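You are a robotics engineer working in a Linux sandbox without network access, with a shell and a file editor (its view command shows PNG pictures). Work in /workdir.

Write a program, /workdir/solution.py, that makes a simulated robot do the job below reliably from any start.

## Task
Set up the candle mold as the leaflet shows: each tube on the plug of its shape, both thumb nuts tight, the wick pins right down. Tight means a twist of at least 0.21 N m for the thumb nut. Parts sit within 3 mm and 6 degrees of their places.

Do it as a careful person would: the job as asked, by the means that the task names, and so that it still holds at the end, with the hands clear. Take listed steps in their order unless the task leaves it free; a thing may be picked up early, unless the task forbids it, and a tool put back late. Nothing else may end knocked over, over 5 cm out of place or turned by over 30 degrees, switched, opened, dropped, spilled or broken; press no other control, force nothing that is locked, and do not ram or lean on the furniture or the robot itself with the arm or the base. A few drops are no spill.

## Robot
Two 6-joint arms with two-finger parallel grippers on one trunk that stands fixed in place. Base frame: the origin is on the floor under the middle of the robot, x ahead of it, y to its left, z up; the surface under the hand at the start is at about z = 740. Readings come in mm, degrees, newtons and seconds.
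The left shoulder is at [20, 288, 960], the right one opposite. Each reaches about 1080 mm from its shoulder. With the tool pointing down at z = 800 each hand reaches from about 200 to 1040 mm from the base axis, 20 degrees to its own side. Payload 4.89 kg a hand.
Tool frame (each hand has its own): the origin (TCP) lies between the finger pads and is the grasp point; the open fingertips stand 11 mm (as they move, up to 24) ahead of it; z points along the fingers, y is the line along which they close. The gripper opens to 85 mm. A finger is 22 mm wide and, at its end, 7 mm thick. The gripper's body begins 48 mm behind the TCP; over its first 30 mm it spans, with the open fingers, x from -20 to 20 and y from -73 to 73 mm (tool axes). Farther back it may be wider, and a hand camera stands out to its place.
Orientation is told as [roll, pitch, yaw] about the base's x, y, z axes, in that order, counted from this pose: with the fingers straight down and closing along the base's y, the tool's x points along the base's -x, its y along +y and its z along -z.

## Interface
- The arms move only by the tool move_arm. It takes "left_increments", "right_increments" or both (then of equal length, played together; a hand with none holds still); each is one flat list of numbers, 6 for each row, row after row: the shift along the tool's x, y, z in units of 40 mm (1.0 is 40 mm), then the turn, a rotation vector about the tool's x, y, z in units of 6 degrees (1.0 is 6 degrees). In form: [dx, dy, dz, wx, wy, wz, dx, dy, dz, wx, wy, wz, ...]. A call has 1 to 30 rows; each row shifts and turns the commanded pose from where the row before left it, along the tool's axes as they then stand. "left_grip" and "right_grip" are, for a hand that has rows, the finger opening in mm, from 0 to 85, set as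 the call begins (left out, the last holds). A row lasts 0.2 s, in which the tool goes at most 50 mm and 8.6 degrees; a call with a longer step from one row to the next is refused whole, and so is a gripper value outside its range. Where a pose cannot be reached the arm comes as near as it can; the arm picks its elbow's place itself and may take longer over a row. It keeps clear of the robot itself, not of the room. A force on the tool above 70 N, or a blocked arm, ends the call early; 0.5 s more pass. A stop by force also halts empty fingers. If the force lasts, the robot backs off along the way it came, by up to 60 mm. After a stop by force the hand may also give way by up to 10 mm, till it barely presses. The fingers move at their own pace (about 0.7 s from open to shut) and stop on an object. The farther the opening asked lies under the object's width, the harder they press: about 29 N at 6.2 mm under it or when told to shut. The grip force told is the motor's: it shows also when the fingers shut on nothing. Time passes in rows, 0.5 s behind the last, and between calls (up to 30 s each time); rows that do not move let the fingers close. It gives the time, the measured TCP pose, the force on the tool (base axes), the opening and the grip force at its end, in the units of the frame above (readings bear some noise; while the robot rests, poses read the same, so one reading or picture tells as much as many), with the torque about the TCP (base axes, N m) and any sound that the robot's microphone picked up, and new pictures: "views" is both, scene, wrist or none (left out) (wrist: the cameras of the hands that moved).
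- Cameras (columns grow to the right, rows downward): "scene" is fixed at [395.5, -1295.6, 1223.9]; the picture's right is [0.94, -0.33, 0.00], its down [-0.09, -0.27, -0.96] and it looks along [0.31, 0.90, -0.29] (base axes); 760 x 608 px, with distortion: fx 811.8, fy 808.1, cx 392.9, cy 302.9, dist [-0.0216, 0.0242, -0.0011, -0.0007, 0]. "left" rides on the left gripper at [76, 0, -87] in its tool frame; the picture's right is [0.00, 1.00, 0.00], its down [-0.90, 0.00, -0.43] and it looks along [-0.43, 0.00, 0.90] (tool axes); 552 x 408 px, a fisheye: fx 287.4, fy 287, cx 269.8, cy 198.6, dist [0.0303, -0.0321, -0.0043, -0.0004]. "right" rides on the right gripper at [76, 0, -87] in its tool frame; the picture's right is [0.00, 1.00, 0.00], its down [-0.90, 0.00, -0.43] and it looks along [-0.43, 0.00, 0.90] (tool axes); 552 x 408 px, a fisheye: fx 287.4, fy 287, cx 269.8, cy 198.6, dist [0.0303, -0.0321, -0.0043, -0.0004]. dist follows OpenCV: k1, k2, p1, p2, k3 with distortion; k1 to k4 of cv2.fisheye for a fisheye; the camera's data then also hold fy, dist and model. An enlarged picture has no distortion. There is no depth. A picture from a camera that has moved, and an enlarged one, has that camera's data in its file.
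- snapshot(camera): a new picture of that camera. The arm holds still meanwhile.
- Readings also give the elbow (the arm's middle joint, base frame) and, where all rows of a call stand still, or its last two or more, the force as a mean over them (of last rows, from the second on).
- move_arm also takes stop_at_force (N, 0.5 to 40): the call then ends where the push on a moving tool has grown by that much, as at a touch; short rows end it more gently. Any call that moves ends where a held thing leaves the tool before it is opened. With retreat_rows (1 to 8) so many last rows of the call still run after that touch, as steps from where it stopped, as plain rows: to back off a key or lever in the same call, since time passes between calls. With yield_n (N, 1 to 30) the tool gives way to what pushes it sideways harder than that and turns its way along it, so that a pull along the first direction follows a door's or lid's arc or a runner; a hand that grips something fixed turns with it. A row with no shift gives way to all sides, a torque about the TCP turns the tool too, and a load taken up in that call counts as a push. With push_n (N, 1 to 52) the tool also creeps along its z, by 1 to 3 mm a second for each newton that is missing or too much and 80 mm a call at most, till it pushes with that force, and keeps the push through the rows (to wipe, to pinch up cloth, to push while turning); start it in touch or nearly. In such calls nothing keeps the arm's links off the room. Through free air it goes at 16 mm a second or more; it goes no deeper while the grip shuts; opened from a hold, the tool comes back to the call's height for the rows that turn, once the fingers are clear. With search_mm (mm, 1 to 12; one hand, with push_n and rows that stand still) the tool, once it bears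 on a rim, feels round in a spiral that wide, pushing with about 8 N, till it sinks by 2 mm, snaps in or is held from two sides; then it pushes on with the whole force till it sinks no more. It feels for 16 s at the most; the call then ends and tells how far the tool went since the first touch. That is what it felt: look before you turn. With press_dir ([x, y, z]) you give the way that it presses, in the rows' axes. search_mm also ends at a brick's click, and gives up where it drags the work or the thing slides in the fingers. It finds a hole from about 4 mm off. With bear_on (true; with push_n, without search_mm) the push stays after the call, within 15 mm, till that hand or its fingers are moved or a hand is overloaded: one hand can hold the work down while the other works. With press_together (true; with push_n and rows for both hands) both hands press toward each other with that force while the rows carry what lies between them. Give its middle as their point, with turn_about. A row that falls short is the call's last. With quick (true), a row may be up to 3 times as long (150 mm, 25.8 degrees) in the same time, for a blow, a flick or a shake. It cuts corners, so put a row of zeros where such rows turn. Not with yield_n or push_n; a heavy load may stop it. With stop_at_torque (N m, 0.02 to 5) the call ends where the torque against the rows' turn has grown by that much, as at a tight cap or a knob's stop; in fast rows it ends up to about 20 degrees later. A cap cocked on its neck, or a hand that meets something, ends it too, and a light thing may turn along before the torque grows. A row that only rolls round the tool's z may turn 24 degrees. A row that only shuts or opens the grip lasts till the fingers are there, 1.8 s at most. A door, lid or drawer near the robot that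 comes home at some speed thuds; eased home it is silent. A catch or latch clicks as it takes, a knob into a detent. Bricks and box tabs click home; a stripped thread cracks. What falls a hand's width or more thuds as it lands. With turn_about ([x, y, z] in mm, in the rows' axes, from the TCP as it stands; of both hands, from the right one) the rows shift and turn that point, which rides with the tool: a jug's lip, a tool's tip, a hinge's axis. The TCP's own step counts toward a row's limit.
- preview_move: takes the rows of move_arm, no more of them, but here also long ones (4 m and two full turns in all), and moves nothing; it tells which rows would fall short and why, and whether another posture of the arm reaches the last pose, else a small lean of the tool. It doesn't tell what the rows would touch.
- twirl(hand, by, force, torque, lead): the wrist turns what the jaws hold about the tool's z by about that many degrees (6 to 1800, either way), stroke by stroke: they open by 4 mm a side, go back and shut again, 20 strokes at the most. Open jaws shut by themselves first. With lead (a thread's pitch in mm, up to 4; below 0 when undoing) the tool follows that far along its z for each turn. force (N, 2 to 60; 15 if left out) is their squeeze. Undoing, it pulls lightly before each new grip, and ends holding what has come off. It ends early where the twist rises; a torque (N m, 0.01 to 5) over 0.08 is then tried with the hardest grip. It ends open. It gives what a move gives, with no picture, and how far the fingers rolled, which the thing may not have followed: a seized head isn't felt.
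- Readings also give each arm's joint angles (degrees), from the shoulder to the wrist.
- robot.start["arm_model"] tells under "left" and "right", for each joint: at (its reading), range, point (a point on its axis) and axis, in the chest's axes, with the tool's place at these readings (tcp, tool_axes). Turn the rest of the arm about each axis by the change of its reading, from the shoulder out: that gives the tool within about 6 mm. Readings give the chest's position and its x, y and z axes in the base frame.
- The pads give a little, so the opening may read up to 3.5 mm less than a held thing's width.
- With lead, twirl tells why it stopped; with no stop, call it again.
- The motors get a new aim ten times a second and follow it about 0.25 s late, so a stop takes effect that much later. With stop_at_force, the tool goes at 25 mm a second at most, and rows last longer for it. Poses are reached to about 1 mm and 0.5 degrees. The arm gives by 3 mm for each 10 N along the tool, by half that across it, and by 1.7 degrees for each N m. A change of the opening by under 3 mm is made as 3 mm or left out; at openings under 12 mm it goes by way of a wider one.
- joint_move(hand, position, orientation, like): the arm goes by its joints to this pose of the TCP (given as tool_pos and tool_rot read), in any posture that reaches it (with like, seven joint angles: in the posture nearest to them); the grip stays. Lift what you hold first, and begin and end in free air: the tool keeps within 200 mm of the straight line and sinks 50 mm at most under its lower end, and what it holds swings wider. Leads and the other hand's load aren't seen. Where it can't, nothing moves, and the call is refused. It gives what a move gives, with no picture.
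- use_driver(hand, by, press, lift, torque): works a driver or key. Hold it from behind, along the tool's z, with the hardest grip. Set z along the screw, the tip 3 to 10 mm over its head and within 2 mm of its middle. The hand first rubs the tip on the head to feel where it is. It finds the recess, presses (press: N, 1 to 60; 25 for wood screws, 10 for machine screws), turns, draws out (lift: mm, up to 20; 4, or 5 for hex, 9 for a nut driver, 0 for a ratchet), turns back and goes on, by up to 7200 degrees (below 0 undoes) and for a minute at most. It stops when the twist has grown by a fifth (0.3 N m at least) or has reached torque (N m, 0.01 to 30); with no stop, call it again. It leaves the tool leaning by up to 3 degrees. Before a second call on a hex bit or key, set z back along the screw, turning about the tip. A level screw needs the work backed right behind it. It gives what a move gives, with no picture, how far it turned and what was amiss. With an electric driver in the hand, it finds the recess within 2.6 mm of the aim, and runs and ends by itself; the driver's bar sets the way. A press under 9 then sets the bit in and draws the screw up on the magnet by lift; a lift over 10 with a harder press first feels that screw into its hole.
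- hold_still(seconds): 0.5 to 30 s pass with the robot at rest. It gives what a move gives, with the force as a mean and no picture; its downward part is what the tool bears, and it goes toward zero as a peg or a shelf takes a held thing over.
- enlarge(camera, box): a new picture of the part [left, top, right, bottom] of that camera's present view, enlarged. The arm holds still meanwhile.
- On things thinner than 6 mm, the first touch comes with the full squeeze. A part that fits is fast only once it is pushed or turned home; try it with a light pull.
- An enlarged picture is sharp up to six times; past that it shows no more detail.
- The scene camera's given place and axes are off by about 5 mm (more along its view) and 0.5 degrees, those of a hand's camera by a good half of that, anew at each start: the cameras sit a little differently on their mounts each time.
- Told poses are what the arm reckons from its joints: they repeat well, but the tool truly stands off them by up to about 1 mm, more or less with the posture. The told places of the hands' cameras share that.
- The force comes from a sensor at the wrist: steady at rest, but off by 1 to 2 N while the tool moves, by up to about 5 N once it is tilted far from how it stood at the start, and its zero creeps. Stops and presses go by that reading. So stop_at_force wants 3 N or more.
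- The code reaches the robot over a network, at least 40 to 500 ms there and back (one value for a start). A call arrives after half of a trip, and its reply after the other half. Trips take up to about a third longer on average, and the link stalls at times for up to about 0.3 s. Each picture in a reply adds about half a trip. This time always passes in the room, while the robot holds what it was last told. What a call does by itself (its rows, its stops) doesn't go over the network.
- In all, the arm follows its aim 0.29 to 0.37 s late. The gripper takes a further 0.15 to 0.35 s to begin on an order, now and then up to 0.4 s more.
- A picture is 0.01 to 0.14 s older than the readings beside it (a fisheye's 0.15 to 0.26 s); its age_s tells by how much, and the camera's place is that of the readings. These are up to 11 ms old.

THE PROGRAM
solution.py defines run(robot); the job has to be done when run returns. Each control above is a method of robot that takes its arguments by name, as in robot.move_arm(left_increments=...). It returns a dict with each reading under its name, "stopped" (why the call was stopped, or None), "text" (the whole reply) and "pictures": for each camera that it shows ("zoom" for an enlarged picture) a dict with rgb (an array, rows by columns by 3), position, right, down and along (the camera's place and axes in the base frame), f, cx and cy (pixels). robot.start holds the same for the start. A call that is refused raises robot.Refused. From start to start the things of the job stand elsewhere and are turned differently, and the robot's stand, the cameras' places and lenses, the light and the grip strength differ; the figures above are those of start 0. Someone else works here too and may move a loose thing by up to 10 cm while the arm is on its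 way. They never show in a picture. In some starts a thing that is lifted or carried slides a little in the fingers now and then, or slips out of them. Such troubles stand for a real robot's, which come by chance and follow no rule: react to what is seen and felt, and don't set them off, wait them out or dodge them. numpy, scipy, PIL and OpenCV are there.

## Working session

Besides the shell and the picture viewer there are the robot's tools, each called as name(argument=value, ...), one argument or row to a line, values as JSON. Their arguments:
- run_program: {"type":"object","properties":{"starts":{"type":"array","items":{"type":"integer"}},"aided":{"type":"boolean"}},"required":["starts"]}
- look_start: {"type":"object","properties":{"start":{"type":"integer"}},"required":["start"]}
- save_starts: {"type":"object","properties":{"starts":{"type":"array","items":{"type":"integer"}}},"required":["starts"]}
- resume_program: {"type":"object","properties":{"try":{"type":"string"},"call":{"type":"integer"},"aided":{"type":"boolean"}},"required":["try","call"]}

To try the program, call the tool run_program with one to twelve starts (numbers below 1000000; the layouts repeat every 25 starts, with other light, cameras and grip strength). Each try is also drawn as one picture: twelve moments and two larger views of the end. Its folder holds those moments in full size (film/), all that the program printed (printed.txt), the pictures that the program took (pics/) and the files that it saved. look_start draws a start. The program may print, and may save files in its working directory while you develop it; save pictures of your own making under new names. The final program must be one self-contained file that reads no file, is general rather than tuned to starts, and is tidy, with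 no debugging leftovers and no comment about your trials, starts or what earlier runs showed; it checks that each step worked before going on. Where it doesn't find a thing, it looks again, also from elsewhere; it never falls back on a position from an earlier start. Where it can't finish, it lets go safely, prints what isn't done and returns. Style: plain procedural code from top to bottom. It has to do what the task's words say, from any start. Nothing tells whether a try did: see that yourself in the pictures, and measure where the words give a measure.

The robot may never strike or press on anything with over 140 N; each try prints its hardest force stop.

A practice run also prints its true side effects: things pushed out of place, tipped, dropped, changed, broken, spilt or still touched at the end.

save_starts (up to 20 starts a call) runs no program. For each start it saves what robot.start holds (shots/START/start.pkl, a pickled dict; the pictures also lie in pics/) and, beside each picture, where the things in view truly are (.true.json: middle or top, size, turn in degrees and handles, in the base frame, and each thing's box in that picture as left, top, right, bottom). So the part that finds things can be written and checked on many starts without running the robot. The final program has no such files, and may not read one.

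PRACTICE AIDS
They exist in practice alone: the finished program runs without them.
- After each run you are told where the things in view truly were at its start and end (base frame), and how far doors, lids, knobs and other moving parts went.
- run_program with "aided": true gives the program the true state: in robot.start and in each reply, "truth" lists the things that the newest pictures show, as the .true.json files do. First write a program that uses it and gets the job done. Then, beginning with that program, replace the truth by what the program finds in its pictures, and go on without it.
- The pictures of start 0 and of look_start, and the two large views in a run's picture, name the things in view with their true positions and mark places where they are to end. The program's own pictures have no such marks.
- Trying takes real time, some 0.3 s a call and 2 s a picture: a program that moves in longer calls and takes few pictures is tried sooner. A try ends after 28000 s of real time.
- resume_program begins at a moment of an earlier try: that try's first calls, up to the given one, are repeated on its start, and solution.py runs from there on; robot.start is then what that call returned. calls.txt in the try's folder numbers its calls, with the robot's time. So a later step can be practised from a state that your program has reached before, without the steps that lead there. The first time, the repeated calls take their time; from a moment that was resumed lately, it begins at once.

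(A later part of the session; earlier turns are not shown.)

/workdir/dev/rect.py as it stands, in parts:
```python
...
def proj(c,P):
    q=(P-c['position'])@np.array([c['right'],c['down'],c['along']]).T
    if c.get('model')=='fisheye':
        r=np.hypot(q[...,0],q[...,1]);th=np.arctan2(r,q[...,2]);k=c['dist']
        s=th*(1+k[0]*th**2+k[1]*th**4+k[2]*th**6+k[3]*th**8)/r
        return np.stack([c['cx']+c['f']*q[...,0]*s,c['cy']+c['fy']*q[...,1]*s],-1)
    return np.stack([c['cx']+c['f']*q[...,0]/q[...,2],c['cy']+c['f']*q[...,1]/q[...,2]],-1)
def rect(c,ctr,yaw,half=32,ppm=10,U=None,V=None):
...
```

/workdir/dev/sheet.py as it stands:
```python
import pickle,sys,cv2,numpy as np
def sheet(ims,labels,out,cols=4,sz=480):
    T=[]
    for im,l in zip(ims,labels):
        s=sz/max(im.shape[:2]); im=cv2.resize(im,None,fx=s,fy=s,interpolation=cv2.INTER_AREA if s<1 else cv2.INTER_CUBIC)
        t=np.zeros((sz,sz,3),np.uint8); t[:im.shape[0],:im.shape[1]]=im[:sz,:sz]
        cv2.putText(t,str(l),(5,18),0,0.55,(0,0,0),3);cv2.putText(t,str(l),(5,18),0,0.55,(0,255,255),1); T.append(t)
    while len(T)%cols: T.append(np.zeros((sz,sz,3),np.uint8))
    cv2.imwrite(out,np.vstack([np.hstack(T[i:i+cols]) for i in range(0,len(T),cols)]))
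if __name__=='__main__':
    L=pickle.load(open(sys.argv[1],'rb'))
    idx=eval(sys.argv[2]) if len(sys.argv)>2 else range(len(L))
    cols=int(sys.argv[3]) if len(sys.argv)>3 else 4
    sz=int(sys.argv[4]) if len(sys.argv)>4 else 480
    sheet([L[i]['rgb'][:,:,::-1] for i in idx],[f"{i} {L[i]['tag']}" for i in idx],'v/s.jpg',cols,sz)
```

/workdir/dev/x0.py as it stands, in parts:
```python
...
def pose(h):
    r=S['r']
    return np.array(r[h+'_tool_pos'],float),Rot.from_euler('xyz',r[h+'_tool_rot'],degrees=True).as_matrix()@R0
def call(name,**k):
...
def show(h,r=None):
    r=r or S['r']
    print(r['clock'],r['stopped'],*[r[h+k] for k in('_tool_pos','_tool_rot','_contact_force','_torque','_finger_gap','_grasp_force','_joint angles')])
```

run_program(
  starts=[0],
)

```text
start 0: the program ran to its end; ended at 136 s after 114 calls; force stops 0; side effects: none; picture: runs/005_start0/film.png
truly, at the start (base frame, mm): mold base middle [763.0, -26.0, 805.0], turned -79.0 degrees; mold seal middle [802.0, -381.0, 762.0], turned -4.0 degrees; round mold tube middle [939.0, 239.0, 777.0], turned -18.0 degrees; hexagonal mold tube middle [778.0, 198.0, 777.0], turned -79.0 degrees; square mold tube middle [944.0, 67.0, 777.0], turned 3.0 degrees; clamp bar middle [826.0, -479.0, 760.0], turned 174.0 degrees; wick pin middle [903.0, -157.0, 802.0], turned -67.0 degrees; wick pin middle [921.0, -206.0, 802.0], turned -67.0 degrees; wick pin middle [942.0, -250.0, 802.0], turned -67.0 degrees; thumb nut middle [705.0, -246.0, 748.0], turned -55.0 degrees; thumb nut middle [802.0, -221.0, 748.0], turned -92.0 degrees; parts rest middle [800.0, -413.0, 747.0], turned -4.0 degrees
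truly, at the end (base frame, mm): mold base middle [763.0, -26.0, 805.0], turned -79.0 degrees; mold seal middle [802.0, -381.0, 762.0], turned -4.0 degrees; round mold tube middle [939.0, 239.0, 777.0], turned -18.0 degrees; hexagonal mold tube middle [778.0, 198.0, 777.0], turned -79.0 degrees; square mold tube middle [944.0, 67.0, 777.0], turned 3.0 degrees; clamp bar middle [826.0, -479.0, 760.0], turned 174.0 degrees; wick pin middle [903.0, -157.0, 802.0], turned -67.0 degrees; wick pin middle [921.0, -206.0, 802.0], turned -67.0 degrees; wick pin middle [942.0, -250.0, 802.0], turned -67.0 degrees; thumb nut middle [705.0, -246.0, 748.0], turned -55.0 degrees; thumb nut middle [802.0, -221.0, 748.0], turned -92.0 degrees; pin block middle [923.0, -205.0, 758.0], turned -67.0 degrees
as an f, cx and cy of its own 772.4 570.0 336.0
115.1 None [759.7, -25.4, 963.7] [-0.1, 0.0, -0.1] [0.4, 0.8, -0.1] [-0.11, 0.06, 0.01] 85.3 0.0 [23.2, 50.4, 0.0, 43.4, 93.7, 89.9, 23.1]
baseZ [296, 52, 466, 222] 2.34 times; it has an f, cx and cy of its own 673.9 -62.1 473.0
baseZ [75, 93, 245, 263] 2.53 times; it has an f, cx and cy of its own 726.2 614.8 344.7
118.9 None [761.6, -22.6, 963.2] [-0.2, 0.1, -59.6] [0.0, -0.2, 0.5] [0.03, 0.0, 0.0] 85.3 0.0 [22.9, 50.5, 0.0, 43.1, 93.4, 89.9, -36.6]
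baseZ [226, 0, 396, 131] 2.55 times; it has an f, cx and cy of its own 734.1 133.9 693.7
baseZ [150, 165, 320, 335] 2.87 times; it has an f, cx and cy of its own 823.7 394.8 102.4
122.7 None [765.5, -21.9, 963.4] [-0.1, 0.0, -120.3] [0.0, 0.9, -0.2] [-0.13, -0.01, 0.01] 85.3 0.2 [22.8, 51.0, 0.0, 42.2, 93.1, 90.0, -97.5]
baseZ [102, 0, 272, 158] 2.31 times; it has an f, cx and cy of its own 665.0 545.6 646.3
baseZ [252, 149, 422, 319] 2.79 times; it has an f, cx and cy of its own 802.4 52.3 154.9
130.6 None [760.9, -29.7, 963.2] [-0.2, -0.1, 59.6] [0.7, 0.5, -0.2] [-0.08, 0.1, 0.01] 85.3 0.0 [23.4, 50.9, 0.0, 42.5, 93.6, 90.0, 83.1]
baseZ [253, 146, 423, 316] 2.80 times; it has an f, cx and cy of its own 803.6 49.4 165.0
baseZ [102, 0, 272, 154] 2.32 times; it has an f, cx and cy of its own 665.4 545.8 651.4
134.6 None [648.2, -25.9, 973.5] [0.1, -25.0, 0.1] [1.0, 1.0, -2.7] [-0.1, -0.06, 0.0] 85.3 0.0 [30.9, 28.6, 0.0, 88.3, 138.7, 102.7, 28.6]
baseZ [282, 69, 452, 239] 2.55 times; it has an f, cx and cy of its own 732.7 -31.5 423.8
baseZ [91, 95, 261, 265] 2.67 times; it has an f, cx and cy of its own 766.5 575.1 339.0
880 every row is in reach
900 every row is in reach
910 every row is in reach
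920 left hand would fall short: row 1 (row 1: joint 3 at its end (1 is at the shoulder); short by 5.0 mm and 0.0 degrees; no clear posture reaches the last pose from here; it does with the tool turned by [0.0, -15.0, 0.0] degrees about the base axes)
930 left hand would fall short: row 1 (row 1: joint 3 at its end (1 is at the shoulder); short by 18.0 mm and 1.0 degrees; no clear posture reaches the last pose from here; it does with the tool turned by [21.0, -21.0, 0.0] degrees about the base axes)
950 left hand would fall short: row 1 (row 1: joint 3 at its end (1 is at the shoulder); short by 44.0 mm and 2.0 degrees; no clear posture reaches the last pose from here; it does with the tool turned by [0.0, -30.0, 0.0] degrees about the base axes)
time 223.0500602722168
```

```bash
cd /workdir; grep -v times runs/005_start0/printed.txt
```

```text
2.8 None [399.3, 479.9, 1079.8] [-0.1, -0.1, -0.1] [0.4, 1.5, -0.1] [-0.21, 0.04, 0.0] 85.3 0.0 [-33.0, -24.1, 0.0, 117.9, 93.8, 89.9, -33.1]
9.1 None [599.1, -449.8, 900.1] [0.0, -0.1, 80.9] [-0.3, 0.2, 0.1] [-0.03, -0.04, 0.01] 85.3 0.1 [-17.6, 14.3, 0.0, 111.5, 125.9, 89.9, -98.5]
12.7 None [599.8, -450.0, 900.4] [0.0, -0.1, 80.9] [-0.3, -0.2, -0.2] [0.02, -0.04, 0.0] 58.4 0.1 [-17.6, 14.4, 0.0, 111.4, 125.8, 89.9, -98.5]
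16.2 None [599.8, -450.0, 900.4] [0.0, -0.1, 80.9] [-0.2, 0.0, 0.2] [0.0, -0.03, 0.0] 50.4 0.0 [-17.6, 14.4, 0.0, 111.4, 125.8, 89.9, -98.5]
19.8 None [599.8, -450.0, 900.4] [0.0, -0.1, 80.9] [-0.3, 0.1, -0.2] [-0.02, -0.04, 0.01] 29.2 0.0 [-17.6, 14.4, 0.0, 111.4, 125.8, 89.9, -98.5]
23.4 None [599.8, -450.0, 900.4] [0.0, -0.1, 80.9] [-0.2, -0.2, 0.0] [0.02, -0.03, 0.0] 15.1 0.0 [-17.6, 14.4, 0.0, 111.4, 125.8, 89.9, -98.5]
26.9 None [599.8, -450.0, 900.4] [0.0, -0.1, 80.9] [-0.5, 0.0, 0.1] [0.0, -0.07, 0.0] 0.0 21.9 [-17.6, 14.4, 0.0, 111.4, 125.8, 89.9, -98.5]
36.5 None [818.5, -381.1, 913.1] [0.1, -0.1, -0.3] [-0.2, -0.3, 0.1] [0.04, -0.07, 0.02] 85.3 0.0 [-7.3, 40.6, 0.0, 68.5, 109.2, 89.9, -6.9]
40.3 None [810.2, -367.6, 913.4] [0.1, -0.1, 60.1] [0.4, -0.3, 0.0] [0.04, 0.05, -0.01] 85.3 0.0 [-6.3, 39.6, 0.0, 70.1, 109.6, 89.8, -66.4]
44.1 None [794.3, -367.5, 912.3] [0.1, -0.1, 119.9] [0.3, 0.1, 0.0] [-0.01, 0.02, 0.01] 85.3 0.1 [-6.4, 37.6, 0.0, 73.7, 111.2, 90.0, -126.3]
47.5 None [786.9, -376.6, 913.1] [0.1, -0.1, 165.4] [0.0, 0.4, 0.4] [-0.06, 0.0, 0.01] 85.3 0.1 [-7.2, 36.5, 0.0, 75.4, 111.8, 90.1, -172.5]
56.6 None [810.1, -394.8, 913.5] [0.1, -0.4, -60.0] [-0.6, 0.4, 0.6] [-0.06, -0.1, 0.01] 85.3 0.1 [-8.3, 39.2, 0.0, 70.8, 110.4, 90.3, 51.7]
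60.4 None [793.8, -395.0, 912.7] [-0.1, 0.1, -120.1] [0.1, 0.1, 0.6] [0.01, -0.01, 0.0] 85.3 0.1 [-8.6, 37.2, 0.0, 74.3, 111.5, 89.8, 111.5]
65.9 None [728.4, -380.7, 933.7] [-0.1, -24.6, 0.1] [-0.4, 0.1, 0.5] [0.0, -0.07, 0.01] 85.3 0.0 [-9.7, 21.3, 0.0, 107.0, 152.6, 86.0, -8.9]
69.2 None [851.7, -381.4, 996.4] [0.2, 14.6, 0.0] [0.5, 0.0, -0.1] [-0.01, 0.08, -0.02] 85.3 0.0 [-6.5, 58.1, 0.0, 21.4, 65.0, 91.5, -6.3]
74.0 None [802.6, -455.4, 933.6] [0.3, -25.0, 89.9] [1.1, -0.1, 0.7] [-0.02, 0.14, 0.12] 85.3 0.1 [-20.7, 39.7, 0.0, 67.6, 97.7, 66.8, -112.7]
81.8 None [802.0, -306.5, 932.6] [0.2, -25.3, -90.5] [-1.0, -0.6, -0.4] [0.02, -0.17, 0.03] 85.3 0.1 [6.3, 42.5, 0.0, 64.8, 104.3, 115.2, 97.4]
86.5 None [758.7, -26.1, 963.0] [0.0, 0.1, 0.0] [0.1, -0.1, 0.5] [0.02, -0.02, 0.0] 85.3 0.0 [19.8, 45.4, 0.0, 52.3, 97.7, 90.0, 19.8]
90.3 None [760.7, -29.9, 962.9] [0.1, 0.1, 60.1] [0.2, 0.1, 0.1] [-0.03, 0.01, 0.02] 85.3 0.1 [19.5, 45.5, 0.0, 52.3, 97.7, 90.0, -40.6]
94.1 None [765.2, -29.3, 963.0] [0.1, 0.1, 119.8] [-0.3, -0.3, 0.3] [0.02, -0.05, 0.0] 85.3 0.0 [19.4, 46.2, 0.0, 51.0, 97.0, 90.1, -100.4]
102.0 None [760.9, -22.1, 962.9] [0.0, 0.1, -59.7] [0.3, -0.5, 0.0] [0.09, 0.02, 0.0] 85.3 0.1 [20.0, 46.0, 0.0, 51.3, 97.3, 89.9, 79.7]
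106.0 None [648.4, -25.5, 972.4] [0.0, -25.3, -0.1] [0.0, -0.1, 0.6] [0.02, 0.02, 0.02] 85.3 0.0 [26.8, 24.7, 0.0, 94.9, 142.5, 101.1, 24.6]
115.1 None [759.7, -25.4, 963.7] [-0.1, 0.0, -0.1] [0.4, 0.8, -0.1] [-0.11, 0.06, 0.01] 85.3 0.0 [23.2, 50.4, 0.0, 43.4, 93.7, 89.9, 23.1]
118.9 None [761.6, -22.6, 963.2] [-0.2, 0.1, -59.6] [0.0, -0.2, 0.5] [0.03, 0.0, 0.0] 85.3 0.0 [22.9, 50.5, 0.0, 43.1, 93.4, 89.9, -36.6]
122.7 None [765.5, -21.9, 963.4] [-0.1, 0.0, -120.3] [0.0, 0.9, -0.2] [-0.13, -0.01, 0.01] 85.3 0.2 [22.8, 51.0, 0.0, 42.2, 93.1, 90.0, -97.5]
130.6 None [760.9, -29.7, 963.2] [-0.2, -0.1, 59.6] [0.7, 0.5, -0.2] [-0.08, 0.1, 0.01] 85.3 0.0 [23.4, 50.9, 0.0, 42.5, 93.6, 90.0, 83.1]
134.6 None [648.2, -25.9, 973.5] [0.1, -25.0, 0.1] [1.0, 1.0, -2.7] [-0.1, -0.06, 0.0] 85.3 0.0 [30.9, 28.6, 0.0, 88.3, 138.7, 102.7, 28.6]
880 every row is in reach
900 every row is in reach
910 every row is in reach
920 left hand would fall short: row 1 (row 1: joint 3 at its end (1 is at the shoulder); short by 5.0 mm and 0.0 degrees; no clear posture reaches the last pose from here; it does with the tool turned by [0.0, -15.0, 0.0] degrees about the base axes)
930 left hand would fall short: row 1 (row 1: joint 3 at its end (1 is at the shoulder); short by 18.0 mm and 1.0 degrees; no clear posture reaches the last pose from here; it does with the tool turned by [21.0, -21.0, 0.0] degrees about the base axes)
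950 left hand would fall short: row 1 (row 1: joint 3 at its end (1 is at the shoulder); short by 44.0 mm and 2.0 degrees; no clear posture reaches the last pose from here; it does with the tool turned by [0.0, -30.0, 0.0] degrees about the base axes)
time 223.0500602722168
```

```bash
cd /workdir; cat > dev/g.py <<'E'
import pickle,cv2,numpy as np,sys
sys.path.insert(0,'dev')
from sheet import sheet
from rect import rect
L=pickle.load(open('runs/005_start0/log.pkl','rb'))
ims=[];a=np.radians(81)
for i in (0,2,4,6,8,10):
    ims.append(rect(L[i],[599.8,-450,940],0,half=80,ppm=4,U=np.array([-np.sin(a),np.cos(a),0]),V=np.array([0,0,-1.])))
sheet(ims,[L[i]['tag'] for i in (0,2,4,6,8,10)],'v/s.jpg',3,640)
a=np.radians(-9)
im=rect(L[12],[599.8,-450,1000],0,half=150,ppm=3,U=np.array([np.cos(a),np.sin(a),0]),V=np.array([0,0,-1.]))
cv2.imwrite('v/s1.jpg',np.hstack([im,np.vstack([cv2.resize(L[i]['rgb'][:,:,::-1],(406,300)) for i in (1,3,5)]),np.vstack([cv2.resize(L[i]['rgb'][:,:,::-1],(406,300)) for i in (7,9,11)])]))
E
python3 dev/g.py
```

```text
(no output)
```

View /workdir/v/s.jpg

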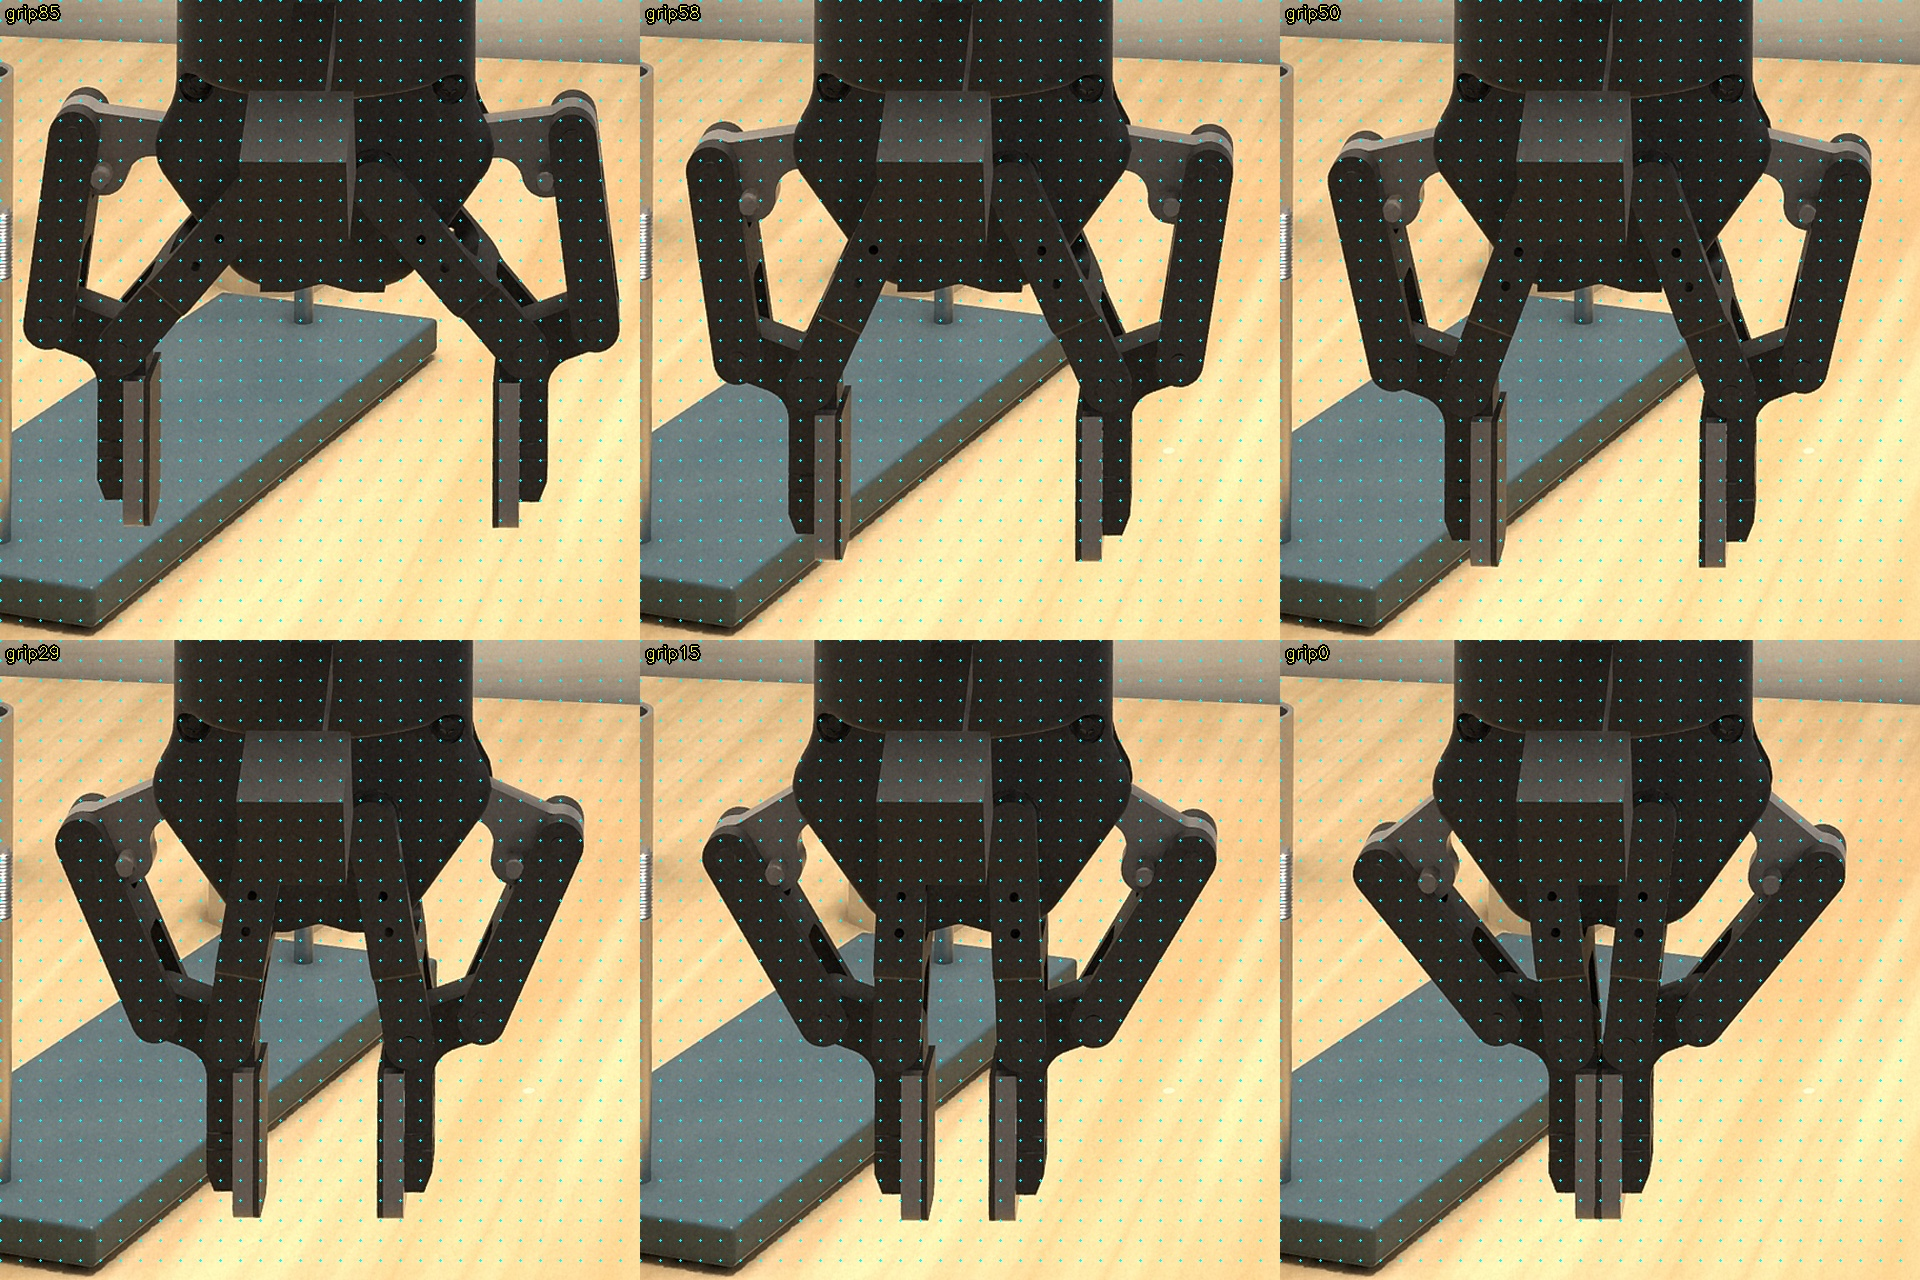

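View /workdir/v/s1.jpg

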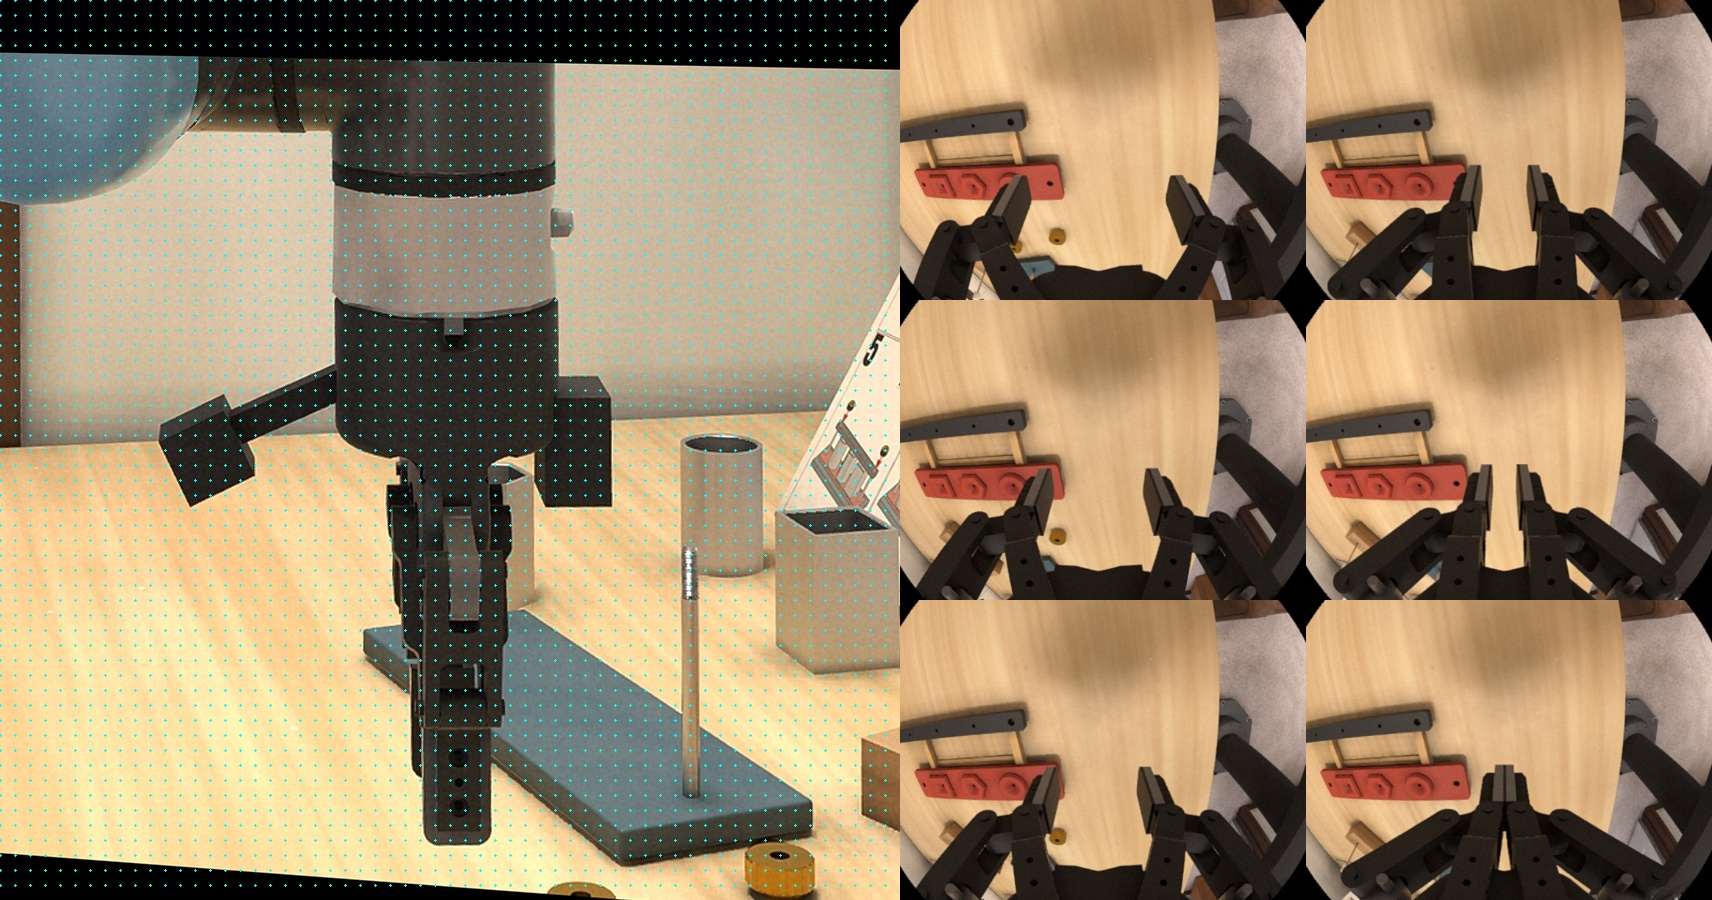

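```bash
cd /workdir; cat > dev/fit0.py <<'E'
"""offline geometry + calibration study"""
import pickle,cv2,numpy as np,sys
from scipy.spatial.transform import Rotation as Rot
from scipy.optimize import least_squares
sys.path.insert(0,'dev')
from sheet import sheet
def frame(p=(0,0,0),w=(0,0,0)):
    T=np.eye(4);T[:3,:3]=Rot.from_rotvec(np.radians(w)).as_matrix();T[:3,3]=p;return T
inv=np.linalg.inv
def app(T,P): return P@T[:3,:3].T+T[:3,3]
def mkview(c):
    T=np.eye(4);R=np.array([c['right'],c['down'],c['along']]).T
    u,_,vt=np.linalg.svd(R);T[:3,:3]=u@vt;T[:3,3]=c['position']
    h=c['hand'];r=c['read']
    tool=np.eye(4);tool[:3,:3]=Rot.from_euler('xyz',r[h+'_tool_rot'],degrees=True).as_matrix()@np.diag([-1.,1,-1]);tool[:3,3]=r[h+'_tool_pos']
    return dict(T=T,f=c['f'],fy=c.get('fy',c['f']),cx=c['cx'],cy=c['cy'],dist=c['dist'] if c.get('model')=='fisheye' else None,img=cv2.GaussianBlur(c['rgb'].astype(np.float32),(0,0),0.7),rgb=c['rgb'],hand=h,tool=tool,gap=r[h+'_finger_gap'],tag=c['tag'])
def pix(v,q,fs=1,off=0):
    if v['dist'] is None: s=1/q[:,2]
    else:
        r=np.hypot(q[:,0],q[:,1]);th=np.arctan2(r,q[:,2]);k=v['dist']
        s=th*(1+k[0]*th**2+k[1]*th**4+k[2]*th**6+k[3]*th**8)/r
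    return np.stack([v['cx']+off+fs*v['f']*q[:,0]*s,v['cy']+off+fs*v['fy']*q[:,1]*s],-1)
def ring(shape,r,x,z,n=48):
    if shape==0:
        a=np.arange(n)*2*np.pi/n;O=np.stack([np.cos(a),np.sin(a),0*a],1);X=O*r
    else:
        m=n//shape;a=np.repeat((np.arange(shape))*2*np.pi/shape+np.pi/2,m);O=np.stack([np.cos(a),np.sin(a),0*a],1)
        t=np.tile(np.linspace(-.8,.8,m),shape)*np.tan(np.pi/shape)*r
        X=O*r+np.cross([0,0,1],O)*t[:,None]
    return X+[x,0,z],np.cross([0,0,1],O),O
def slab(L,W,rc,z0,z1,eye,step=3):
    out=[]
    for O,d,h in (((1,0,0),L/2,W/2),((-1,0,0),L/2,W/2),((0,1,0),W/2,L/2),((0,-1,0),W/2,L/2)):
        O=np.array(O,float);D=np.cross([0,0,1],O)
        n=int(round(2*round(h,-1)/step));t=np.linspace(-h+rc+1,h-rc-1,max(n,8))
        X=O*d+D*t[:,None]+[0,0,z0 if eye@O>d else z1]
        out.append((X,np.tile(D,(len(t),1)),np.tile(O,(len(t),1))))
    return [np.vstack(a) for a in zip(*out)]
def rod(x,r,z0,z1,eye,n=12):
    e=eye[:2]-[x,0];d=np.hypot(*e);a0=np.arctan2(e[1],e[0]);b=np.arccos(min(1,r/d))
    out=[]
    for a in(a0+b,a0-b):
        O=np.array([np.cos(a),np.sin(a),0]);z=np.linspace(z0,z1,n)
        out.append((O*r+[x,0,0]+z[:,None]*[0,0,1],np.tile([0,0,1.],(n,1)),np.tile(O,(n,1))))
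    return [np.vstack(a) for a in zip(*out)]
LUM=(.4,.4,.2);RED=(1,-1.25,0);BLUE=(-1,0,1);ANY=(0,0,0);DARK=(-.4,-.4,-.2)
def pack(items):
    X=np.vstack([e[0][0] for e in items]);D=np.vstack([e[0][1] for e in items]);O=np.vstack([e[0][2] for e in items])
    W=np.vstack([np.tile(e[1],(len(e[0][0]),1)) for e in items]);g=np.concatenate([[i]*len(e[0][0]) for i,e in enumerate(items)])
    return X,D,O,W,g
def seal(G,eye):
    it=[(slab(G['L'],G['W'],6,0,G['t'],eye),RED)]
    for s in(-1,1): it.append((ring(0,G['rh'],s*G['xh'],G['t'],24),DARK))
    for sh,s in((0,-1),(6,0),(4,1)):
        it.append((ring(sh,G['rp%d'%sh],s*G['xp'],G['H']),LUM))
        it.append((ring(sh,G['rf'],s*G['xp'],G['H'],36),DARK))
    return pack(it)
def base(G,eye):
    it=[(slab(G['L'],G['W'],3,G['z0'],G['t'],eye),BLUE)]
    for s in(-1,1):
        it.append((ring(0,G['rt'],s*G['xh'],G['H'],24),ANY))
        it.append((rod(s*G['xh'],G['rs'],G['H']-20,G['H']-3,eye),ANY))
        it.append((rod(s*G['xh'],G['rs2'],20,G['H']-30,eye,20),ANY))
    return pack(it)
def hidden(v,P,eye):
    q=app(inv(v['tool']),P);e=app(inv(v['tool']),eye[None])[0];g=v['gap']/2;tip=np.interp(v['gap'],[0,15,29,50,58,85],[24,24.2,23.7,21.2,19.5,11])
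    hid=np.zeros(len(P),bool)
    for lo,hi in [((-13,g-1.5,-60),(13,g+15,tip+1.5)),((-13,-g-15,-60),(13,-g+1.5,tip+1.5)),((-22,g-12,-90),(22,80,tip-33)),((-22,-80,-90),(22,-g+12,tip-33)),((-22,-70,-120),(22,70,-44))]:
        a=(np.array(lo)-e)/(q-e);b=(np.array(hi)-e)/(q-e)
        t0=np.minimum(a,b).max(1);t1=np.maximum(a,b).min(1)
        hid|=(t0<t1)&(t0<1)&(t1>0)
    return hid
def match(v,C,T,E,rng,fs=1,off=0):
    X,D,O,W,g=E;A=inv(v['T']@C)@T
    q=app(A,X);u=pix(v,q,fs,off);t=pix(v,app(A,X+.1*D),fs,off)-u;o=pix(v,app(A,X+.1*O),fs,off)-u
    t/=np.linalg.norm(t,axis=1)[:,None];n=np.stack([t[:,1],-t[:,0]],1);n*=np.sign((n*o).sum(1))[:,None]
    ppm=np.median(v['f']/np.linalg.norm(q,axis=1));K=max(2,int(np.ceil(rng*ppm)))+2
    h,w=v['img'].shape[:2]
    ok=(q[:,2]>0)&(u[:,0]>K)&(u[:,0]<w-K)&(u[:,1]>K)&(u[:,1]<h-K)&~hidden(v,app(T,X),(v['T']@C)[:3,3])
    idx=np.nonzero(ok)[0]
    if not len(idx): return idx,u[idx],n[idx],np.zeros(0),ppm
    s=np.arange(-K,K+.01,.5);prof=0
    for a in(-1.5,0,1.5):
        m=(u[idx]+a*t[idx])[:,None]+s[None,:,None]*n[idx][:,None]
        prof=prof+cv2.remap(v['img'],m[...,0].astype(np.float32),m[...,1].astype(np.float32),cv2.INTER_CUBIC)/3
    d=prof[:,:-4]-prof[:,4:];s=s[2:-2]
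    mag=np.linalg.norm(d,axis=2);gate=(d*W[idx][:,None]).sum(2)>=0
    pk=(mag[:,1:-1]>=mag[:,:-2])&(mag[:,1:-1]>mag[:,2:])&gate[:,1:-1]
    sc=pk*np.minimum(mag[:,1:-1],60)*np.exp(-(s[1:-1]/K)**2*1.5)
    j=sc.argmax(1)+1;i=np.arange(len(idx));a,b,c=mag[i,j-1],mag[i,j],mag[i,j+1]
    dd=s[j]+.25*(a-c)/np.minimum(a-2*b+c,-1e-6);good=(sc.max(1)>0)&(b>7)
    return idx[good],(u[idx]+dd[:,None]*n[idx])[good],n[idx][good],b[good],ppm
def bundle(model,G,T,views,freeG=(),cal=True,sched=(5,3,1.5,1,.6,.5),perview=0,Cs=None,lens=False):
    hands=sorted({v['hand'] for v in views});G=dict(G)
    x=np.zeros(6+6*len(hands)+len(freeG)+2+(6*len(views) if perview else 0))
    def un(x):
        C={h:(Cs[h] if Cs else np.eye(4))@frame(x[6+6*i:9+6*i],x[9+6*i:12+6*i]) for i,h in enumerate(hands)}
        k=6+6*len(hands);g=dict(G)
        for i,nm in enumerate(freeG): g[nm]=G[nm]+x[k+i]
        return T@frame(x[:3],x[3:6]),C,g,1+x[k+len(freeG)]/100,x[k+len(freeG)+1]
    for it,rng in enumerate(sched):
        Tc,C,g,fs,off=un(x);M=[]
        for v in views:
            eye=(inv(Tc)@v['T']@C[v['hand']])[:3,3]
            M.append((eye,match(v,C[v['hand']],Tc,model(g,eye),rng,fs,off)))
        def res(x,split=False):
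            Tc,C,g,fs,off=un(x);out=[]
            for v,(eye,(idx,u,n,b,ppm)) in zip(views,M):
                X=model(g,eye)[0][idx]
                out.append(((pix(v,app(inv(v['T']@C[v['hand']])@Tc,X),fs,off)-u)*n).sum(1)/ppm*(1 if v['dist'] is None else .4))
            if split: return out
            k=6+6*len(hands)
            return np.concatenate(out+[x[6:k]*(.01 if cal else 100),x[k:k+len(freeG)]*(.01 if it>=2 else 100),x[k+len(freeG):]*(.01 if lens and it>=2 else 100)])
        for _ in range(2):
            r=res(x);J=np.stack([(res(x+1e-3*e)-r)/1e-3 for e in np.eye(len(x))],1);dx=np.zeros(len(x))
            for k in range(8):
                w=1/(1+((r+J@dx)/(rng/4))**2);w[-(len(x)-6):]=1
                dx=-np.linalg.solve((J*w[:,None]).T@J+1e-9*np.eye(len(x)),(J*w[:,None]).T@r)
            x+=dx
    Tc,C,g,fs,off=un(x)
    rs=res(x,True)
    return Tc,C,g,fs,off,rs,M
def draw(v,C,T,E,fs=1,off=0):
    im=v['rgb'][:,:,::-1].copy()
    for u in pix(v,app(inv(v['T']@C)@T,E[0]),fs,off):
        if 0<=u[0]<im.shape[1]-1 and 0<=u[1]<im.shape[0]-1: im[int(round(u[1])),int(round(u[0]))]=(0,255,0)
    return im
def pr(T): return np.round(T[:3,3],2),np.round(Rot.from_matrix(T[:3,:3]).as_euler('xyz',degrees=True),3)
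SG=dict(L=280,W=58,t=8,rh=4.6,xh=125,rp0=19,rp6=19,rp4=19,rf=12,xp=66,H=16)
BG=dict(L=300,W=100,z0=3,t=15,rt=3,xh=125,H=131,rs=4,rs2=4)
if __name__=='__main__':
    np.set_printoptions(suppress=True,linewidth=200)
    L=pickle.load(open('runs/005_start0/log.pkl','rb'))
    V=[mkview(c) for c in L if c['tag'] in('sealF','sealZ')]
    T=frame([802,-381,754],[0,0,-4.3])
    for lens in(False,True):
        T1,C,g,fs,off,rs,M=bundle(seal,SG,T,V,[k for k in SG if k!='L'],lens=lens)
        print(pr(T1),pr(C['right']),{k:round(float(a),2) for k,a in g.items()},fs,off)
        print([round(float(np.median(abs(r))),2) for r in rs])
    # per view pose
    for v in V:
        T2,_,_,_,_,rs,_=bundle(seal,g,T1,[v],cal=False,Cs=C,sched=(1,.6,.5))
        print(v['tag'],pr(inv(T1)@T2),round(float(np.median(abs(rs[0]))),3),len(rs[0]))
    pickle.dump(C,open('dev/C0.pkl','wb'))
    sheet([draw(v,C['right'],T1,seal(g,(inv(T1)@v['T'])[:3,3]),fs,off) for v in V[:6]],range(6),'v/s.jpg',3,640)
E
time python3 dev/fit0.py
```

```text
(array([ 803.39, -381.78,  753.24]), array([ 0.008, -0.038, -4.589])) (array([ 0.17,  1.42, -2.74]), array([-0.171, -0.081,  0.222])) {'L': 280.0, 'W': 58.02, 't': 7.89, 'rh': 4.53, 'xh': 125.0, 'rp0': 18.96, 'rp6': 19.0, 'rp4': 19.01, 'rf': 11.93, 'xp': 69.87, 'H': 16.31} 0.9999981473562631 -0.004319169979905644
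[0.2, 0.07, 0.04, 0.19, 0.15, 0.06, 0.17, 0.05, 0.06, 0.13, 0.04, 0.05, 0.13, 0.08, 0.03, 0.25, 0.04, 0.05, 0.22, 0.11, 0.08, 0.28, 0.04, 0.04, 0.27, 0.08, 0.07, 0.12, 0.36, 0.49]
(array([ 803.38, -381.78,  754.09]), array([-0.009, -0.052, -4.556])) (array([ 0.07,  1.39, -2.14]), array([-0.131, -0.117,  0.177])) {'L': 280.0, 'W': 58.07, 't': 7.29, 'rh': 4.51, 'xh': 125.01, 'rp0': 18.95, 'rp6': 18.99, 'rp4': 19.0, 'rf': 11.92, 'xp': 69.87, 'H': 15.67} 0.9968321166012355 -0.8565667834263271
[0.05, 0.04, 0.03, 0.08, 0.14, 0.04, 0.09, 0.07, 0.06, 0.05, 0.05, 0.04, 0.06, 0.07, 0.07, 0.07, 0.03, 0.04, 0.05, 0.06, 0.03, 0.09, 0.05, 0.06, 0.18, 0.21, 0.17, 0.09, 0.2, 0.27]
sealF (array([-0.11, -0.87, -1.3 ]), array([-0.342,  0.101, -0.056])) 0.037 465
sealZ (array([ 0.14, -0.26, -0.61]), array([-0.118,  0.079, -0.01 ])) 0.024 240
sealZ (array([ 0.26, -0.23, -0.94]), array([-0.046,  0.077, -0.01 ])) 0.021 265
sealF (array([ 0.37, -0.55, -1.1 ]), array([-0.155, -0.008, -0.015])) 0.066 524
sealZ (array([ 0.16, -0.02, -0.72]), array([-0.073,  0.007, -0.033])) 0.032 244
sealZ (array([ 0.28, -0.03, -0.82]), array([-0.131,  0.005,  0.009])) 0.03 265
sealF (array([ 0.76,  0.2 , -1.63]), array([ 0.03 , -0.159, -0.007])) 0.056 514
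sealZ (array([-0.84,  1.15, -3.83]), array([0.73 , 0.676, 0.238])) 0.077 272
sealZ (array([ 0.24,  0.11, -0.8 ]), array([-0.083, -0.055,  0.028])) 0.033 262
sealF (array([ 0.37,  0.6 , -1.32]), array([-0.147, -0.201, -0.036])) 0.03 461
sealZ (array([-0.15,  0.32, -0.94]), array([-0.033, -0.172, -0.013])) 0.018 257
sealZ (array([ 0.01,  0.28, -0.66]), array([-0.018, -0.2  , -0.014])) 0.023 243
sealF (array([-0.85, -0.04, -1.05]), array([ 0.192, -0.02 ,  0.008])) 0.048 520
sealZ (array([-0.31, -0.1 , -0.5 ]), array([ 0.067, -0.03 ,  0.037])) 0.019 261
sealZ (array([-0.26, -0.19, -0.81]), array([ 0.01 ,  0.071, -0.002])) 0.019 277
sealF (array([-0.55,  0.84, -1.23]), array([ 0.604, -0.121, -0.029])) 0.043 524
sealZ (array([-0.31,  0.04, -0.88]), array([ 0.022, -0.052, -0.009])) 0.02 260
sealZ (array([-0.34,  0.14, -0.87]), array([ 0.066, -0.022, -0.042])) 0.019 255
sealF (array([ 0.36, -0.87, -1.46]), array([ 0.04 ,  0.144, -0.16 ])) 0.041 469
sealZ (array([ 0.34, -0.24, -0.65]), array([ 0.073,  0.145, -0.012])) 0.04 281
sealZ (array([ 0.4 , -0.24, -0.62]), array([ 0.041,  0.073, -0.025])) 0.028 325
sealF (array([-0.52, -1.24, -1.62]), array([-0.496,  0.069, -0.008])) 0.079 525
sealZ (array([-0.05, -0.37, -0.79]), array([-0.174,  0.101, -0.001])) 0.034 308
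sealZ (array([-0.  , -0.37, -0.72]), array([-0.143,  0.218, -0.007])) 0.034 313
sealF (array([ 0.71, -0.19, -1.56]), array([-0.047, -0.061, -0.027])) 0.049 471
sealZ (array([ 0.62, -0.71,  0.14]), array([ 0.036, -0.257, -0.227])) 0.045 239
sealZ (array([ 0.06, -0.64,  0.04]), array([0.094, 0.2  , 0.226])) 0.04 251
sealF (array([-0.9 , -0.2 , -0.93]), array([-0.026, -0.085,  0.026])) 0.054 479
sealZ (array([-0.16,  0.13,  0.32]), array([-0.13 , -0.243,  0.184])) 0.054 239
sealZ (array([-0.51,  0.19,  0.42]), array([-0.04 ,  0.162, -0.203])) 0.054 261
real	0m14.238s
user	0m16.683s
sys	0m0.224s
```

```bash
cd /workdir; cat > dev/fit1.py <<'E'
from fit0 import *
np.set_printoptions(suppress=True,linewidth=200)
L=pickle.load(open('runs/005_start0/log.pkl','rb'))
SG.update(xp=70)
T=frame([803.4,-381.8,753.5],[0,0,-4.58])
for tag,sel in(('sealZ',slice(0,16)),('sealF',slice(0,8))):
    V=[mkview(c) for c in L if c['tag']==tag][sel]
    for free,lens in(([],False),([],True),([k for k in SG if k!='L'],True)):
        T1,C,g,fs,off,rs,M=bundle(seal,SG,T,V,free,lens=lens)
        print(tag,pr(T1),pr(C['right']),{k:round(float(a),2) for k,a in g.items() if k in free},fs,off)
        print([round(float(np.median(abs(r))),2) for r in rs])
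# consistency of fisheye with zoom at one pose
V=[mkview(c) for c in L if c['tag'] in('sealZ','sealF')]
for i in range(0,24,3):
    T1,C,g,fs,off,rs,M=bundle(seal,SG,T,V[i+1:i+3],[],cal=False)
    v=V[i];eye=(inv(T1)@v['T'])[:3,3];E=seal(SG,eye)
    idx,u,n,b,ppm=match(v,np.eye(4),T1,E,1.5)
    p=pix(v,app(inv(v['T'])@T1,E[0][idx]));r=((u-p)*n).sum(1)
    A=np.c_[n,((p-[v['cx'],v['cy']])*n).sum(1)/100,np.ones(len(r))];k=abs(r)<1.5
    print(np.linalg.lstsq(A[k],r[k],rcond=None)[0])
E
time python3 dev/fit1.py
```

```text
sealZ (array([ 803.4 , -381.75,  753.58]), array([ 0.035,  0.003, -4.495])) (array([ 0.06,  1.55, -3.09]), array([-0.16 , -0.043,  0.13 ])) {} 0.999994555245669 -1.3109174820304926e-05
[0.05, 0.03, 0.1, 0.04, 0.13, 0.11, 0.06, 0.08, 0.09, 0.05, 0.05, 0.05, 0.07, 0.05, 0.05, 0.05]
sealZ (array([ 803.39, -381.75,  753.74]), array([ 0.042, -0.01 , -4.518])) (array([ 0.05,  1.51, -2.41]), array([-0.159, -0.069,  0.148])) {} 0.9964359857991207 -0.35209469083929856
[0.07, 0.03, 0.1, 0.04, 0.12, 0.09, 0.05, 0.07, 0.07, 0.06, 0.05, 0.05, 0.06, 0.05, 0.05, 0.06]
sealZ (array([ 803.38, -381.75,  754.29]), array([ 0.013, -0.026, -4.524])) (array([ 0.06,  1.53, -2.32]), array([-0.148, -0.064,  0.155])) {'W': 58.06, 't': 7.14, 'rh': 4.56, 'xh': 124.98, 'rp0': 18.97, 'rp6': 19.01, 'rp4': 19.01, 'rf': 11.94, 'xp': 69.88, 'H': 15.5} 0.9973871016772727 -0.24218531160729126
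[0.04, 0.03, 0.1, 0.03, 0.1, 0.07, 0.04, 0.04, 0.07, 0.04, 0.03, 0.05, 0.04, 0.03, 0.04, 0.05]
sealF (array([ 803.4 , -381.74,  753.49]), array([ 0.152, -0.075, -4.264])) (array([-0.22,  1.83, -3.52]), array([-0.229,  0.173, -0.075])) {} 1.0000000501820592 -6.8950822085972125e-06
[0.06, 0.09, 0.08, 0.04, 0.06, 0.07, 0.07, 0.07]
sealF (array([ 803.4 , -381.74,  753.46]), array([ 0.155, -0.078, -4.307])) (array([-0.23,  1.74, -3.43]), array([-0.078,  0.003, -0.048])) {} 0.9998598581741406 -0.8201957624449961
[0.06, 0.09, 0.08, 0.04, 0.06, 0.07, 0.07, 0.08]
sealF (array([ 803.39, -381.77,  752.13]), array([ 0.025, -0.084, -4.303])) (array([-0.12,  1.67, -1.89]), array([-0.206,  0.117, -0.044])) {'W': 58.01, 't': 9.02, 'rh': 4.01, 'xh': 125.1, 'rp0': 18.8, 'rp6': 18.88, 'rp4': 18.95, 'rf': 11.78, 'xp': 69.77, 'H': 17.44} 0.9963781556167646 -0.12243246312334857
[0.05, 0.07, 0.06, 0.04, 0.04, 0.05, 0.05, 0.05]
[-0.65010714 -0.4756543  -0.02639584 -0.09406314]
[-0.32252635 -0.29708657 -0.01039211 -0.3066084 ]
[-0.58120328 -0.44453301 -0.08792822 -0.28149631]
[-0.43835022 -0.46716659  0.02885641 -0.12946607]
[-0.38060445 -0.49510388 -0.00591544 -0.09296313]
[-0.52935945 -0.64760272  0.05331389 -0.11406791]
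[-0.57528261 -0.52619927 -0.00064185 -0.14689104]
[-0.63926912 -0.43788805 -0.02475365 -0.17423767]
real	0m13.355s
user	0m15.821s
sys	0m0.220s
```

```bash
cd /workdir; sed -i "s/cx=c\['cx'\],cy=c\['cy'\]/cx=c['cx']-.5,cy=c['cy']-.5/" dev/fit0.py; cat > dev/fit2.py <<'E'
from fit0 import *
np.set_printoptions(suppress=True,linewidth=200)
L=pickle.load(open('runs/005_start0/log.pkl','rb'))
T=frame([763,-26,740],[0,0,-79])
for h in('left','right'):
    V=[mkview(c) for c in L if c['tag']=='baseZ' and c['hand']==h]
    for free,lens in(([],False),([k for k in BG if k not in('xh',)],False),([k for k in BG if k not in('xh',)],True)):
        T1,C,g,fs,off,rs,M=bundle(base,BG,T,V,free,lens=lens,sched=(6,4,3,2,1.5,1,.6,.5))
        print(h,pr(T1),pr(C[h]),{k:round(float(a),2) for k,a in g.items() if k in free},fs,off)
        print([round(float(np.median(abs(r))),2) for r in rs])
sheet([draw(v,C[h],T1,base(g,(inv(T1)@v['T'])[:3,3]),fs,off) for v in V[-6:]],range(6),'v/s.jpg',3,640)
E
time python3 dev/fit2.py
```

```text
left (array([764.07, -23.5 , 742.  ]), array([  0.089,   0.062, -79.493])) (array([1.35, 0.84, 1.5 ]), array([-0.173, -0.024,  0.076])) {} 0.9999978299161976 3.74953002684646e-05
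[0.13, 0.21, 0.15, 0.14, 0.26, 0.21, 0.17, 0.12, 0.05, 0.03]
left (array([764.05, -23.52, 741.72]), array([  0.091,   0.033, -79.427])) (array([1.09, 0.44, 1.38]), array([-0.279,  0.021,  0.013])) {'L': 299.3, 'W': 99.24, 'z0': 0.66, 't': 16.08, 'rt': 2.99, 'H': 132.18, 'rs': 3.96, 'rs2': 3.94} 0.9999998828205918 8.423341566962587e-05
[0.23, 0.23, 0.16, 0.1, 0.06, 0.05, 0.05, 0.07, 0.05, 0.07]
left (array([764.02, -23.51, 741.25]), array([  0.092,   0.03 , -79.413])) (array([1.18, 0.76, 0.77]), array([-0.388,  0.204,  0.033])) {'L': 299.33, 'W': 99.23, 'z0': 0.94, 't': 16.01, 'rt': 2.97, 'H': 132.48, 'rs': 3.99, 'rs2': 3.94} 1.002987110650612 2.963690839523565
[0.08, 0.09, 0.19, 0.14, 0.08, 0.05, 0.03, 0.04, 0.05, 0.08]
right (array([763.82, -26.73, 737.02]), array([  0.1  ,   0.029, -79.07 ])) (array([ 0.13,  0.3 , -1.93]), array([-0.275, -0.089,  0.028])) {} 0.9999989026887427 5.296624234318686e-06
[0.09, 0.3, 0.14, 0.11, 0.09, 0.12, 0.06, 0.09, 0.12, 0.29]
right (array([763.78, -26.72, 738.78]), array([  0.058,  -0.03 , -79.114])) (array([-0.02,  0.82, -3.44]), array([-0.333, -0.058,  0.081])) {'L': 299.29, 'W': 99.38, 'z0': 1.34, 't': 16.39, 'rt': 2.99, 'H': 132.3, 'rs': 4.0, 'rs2': 3.96} 1.0000036340941592 -1.2056271964199883e-05
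[0.21, 0.2, 0.08, 0.24, 0.04, 0.08, 0.05, 0.05, 0.06, 0.08]
right (array([763.8 , -26.73, 740.28]), array([  0.074,  -0.016, -79.213])) (array([ 0.21,  1.16, -4.76]), array([-0.354, -0.064,  0.174])) {'L': 299.04, 'W': 99.25, 'z0': 0.04, 't': 15.08, 'rt': 2.98, 'H': 131.17, 'rs': 4.0, 'rs2': 3.96} 1.0047876944554532 0.8072050232622097
[0.19, 0.14, 0.05, 0.18, 0.04, 0.06, 0.1, 0.06, 0.06, 0.04]
real	0m11.466s
user	0m11.502s
sys	0m0.164s
```

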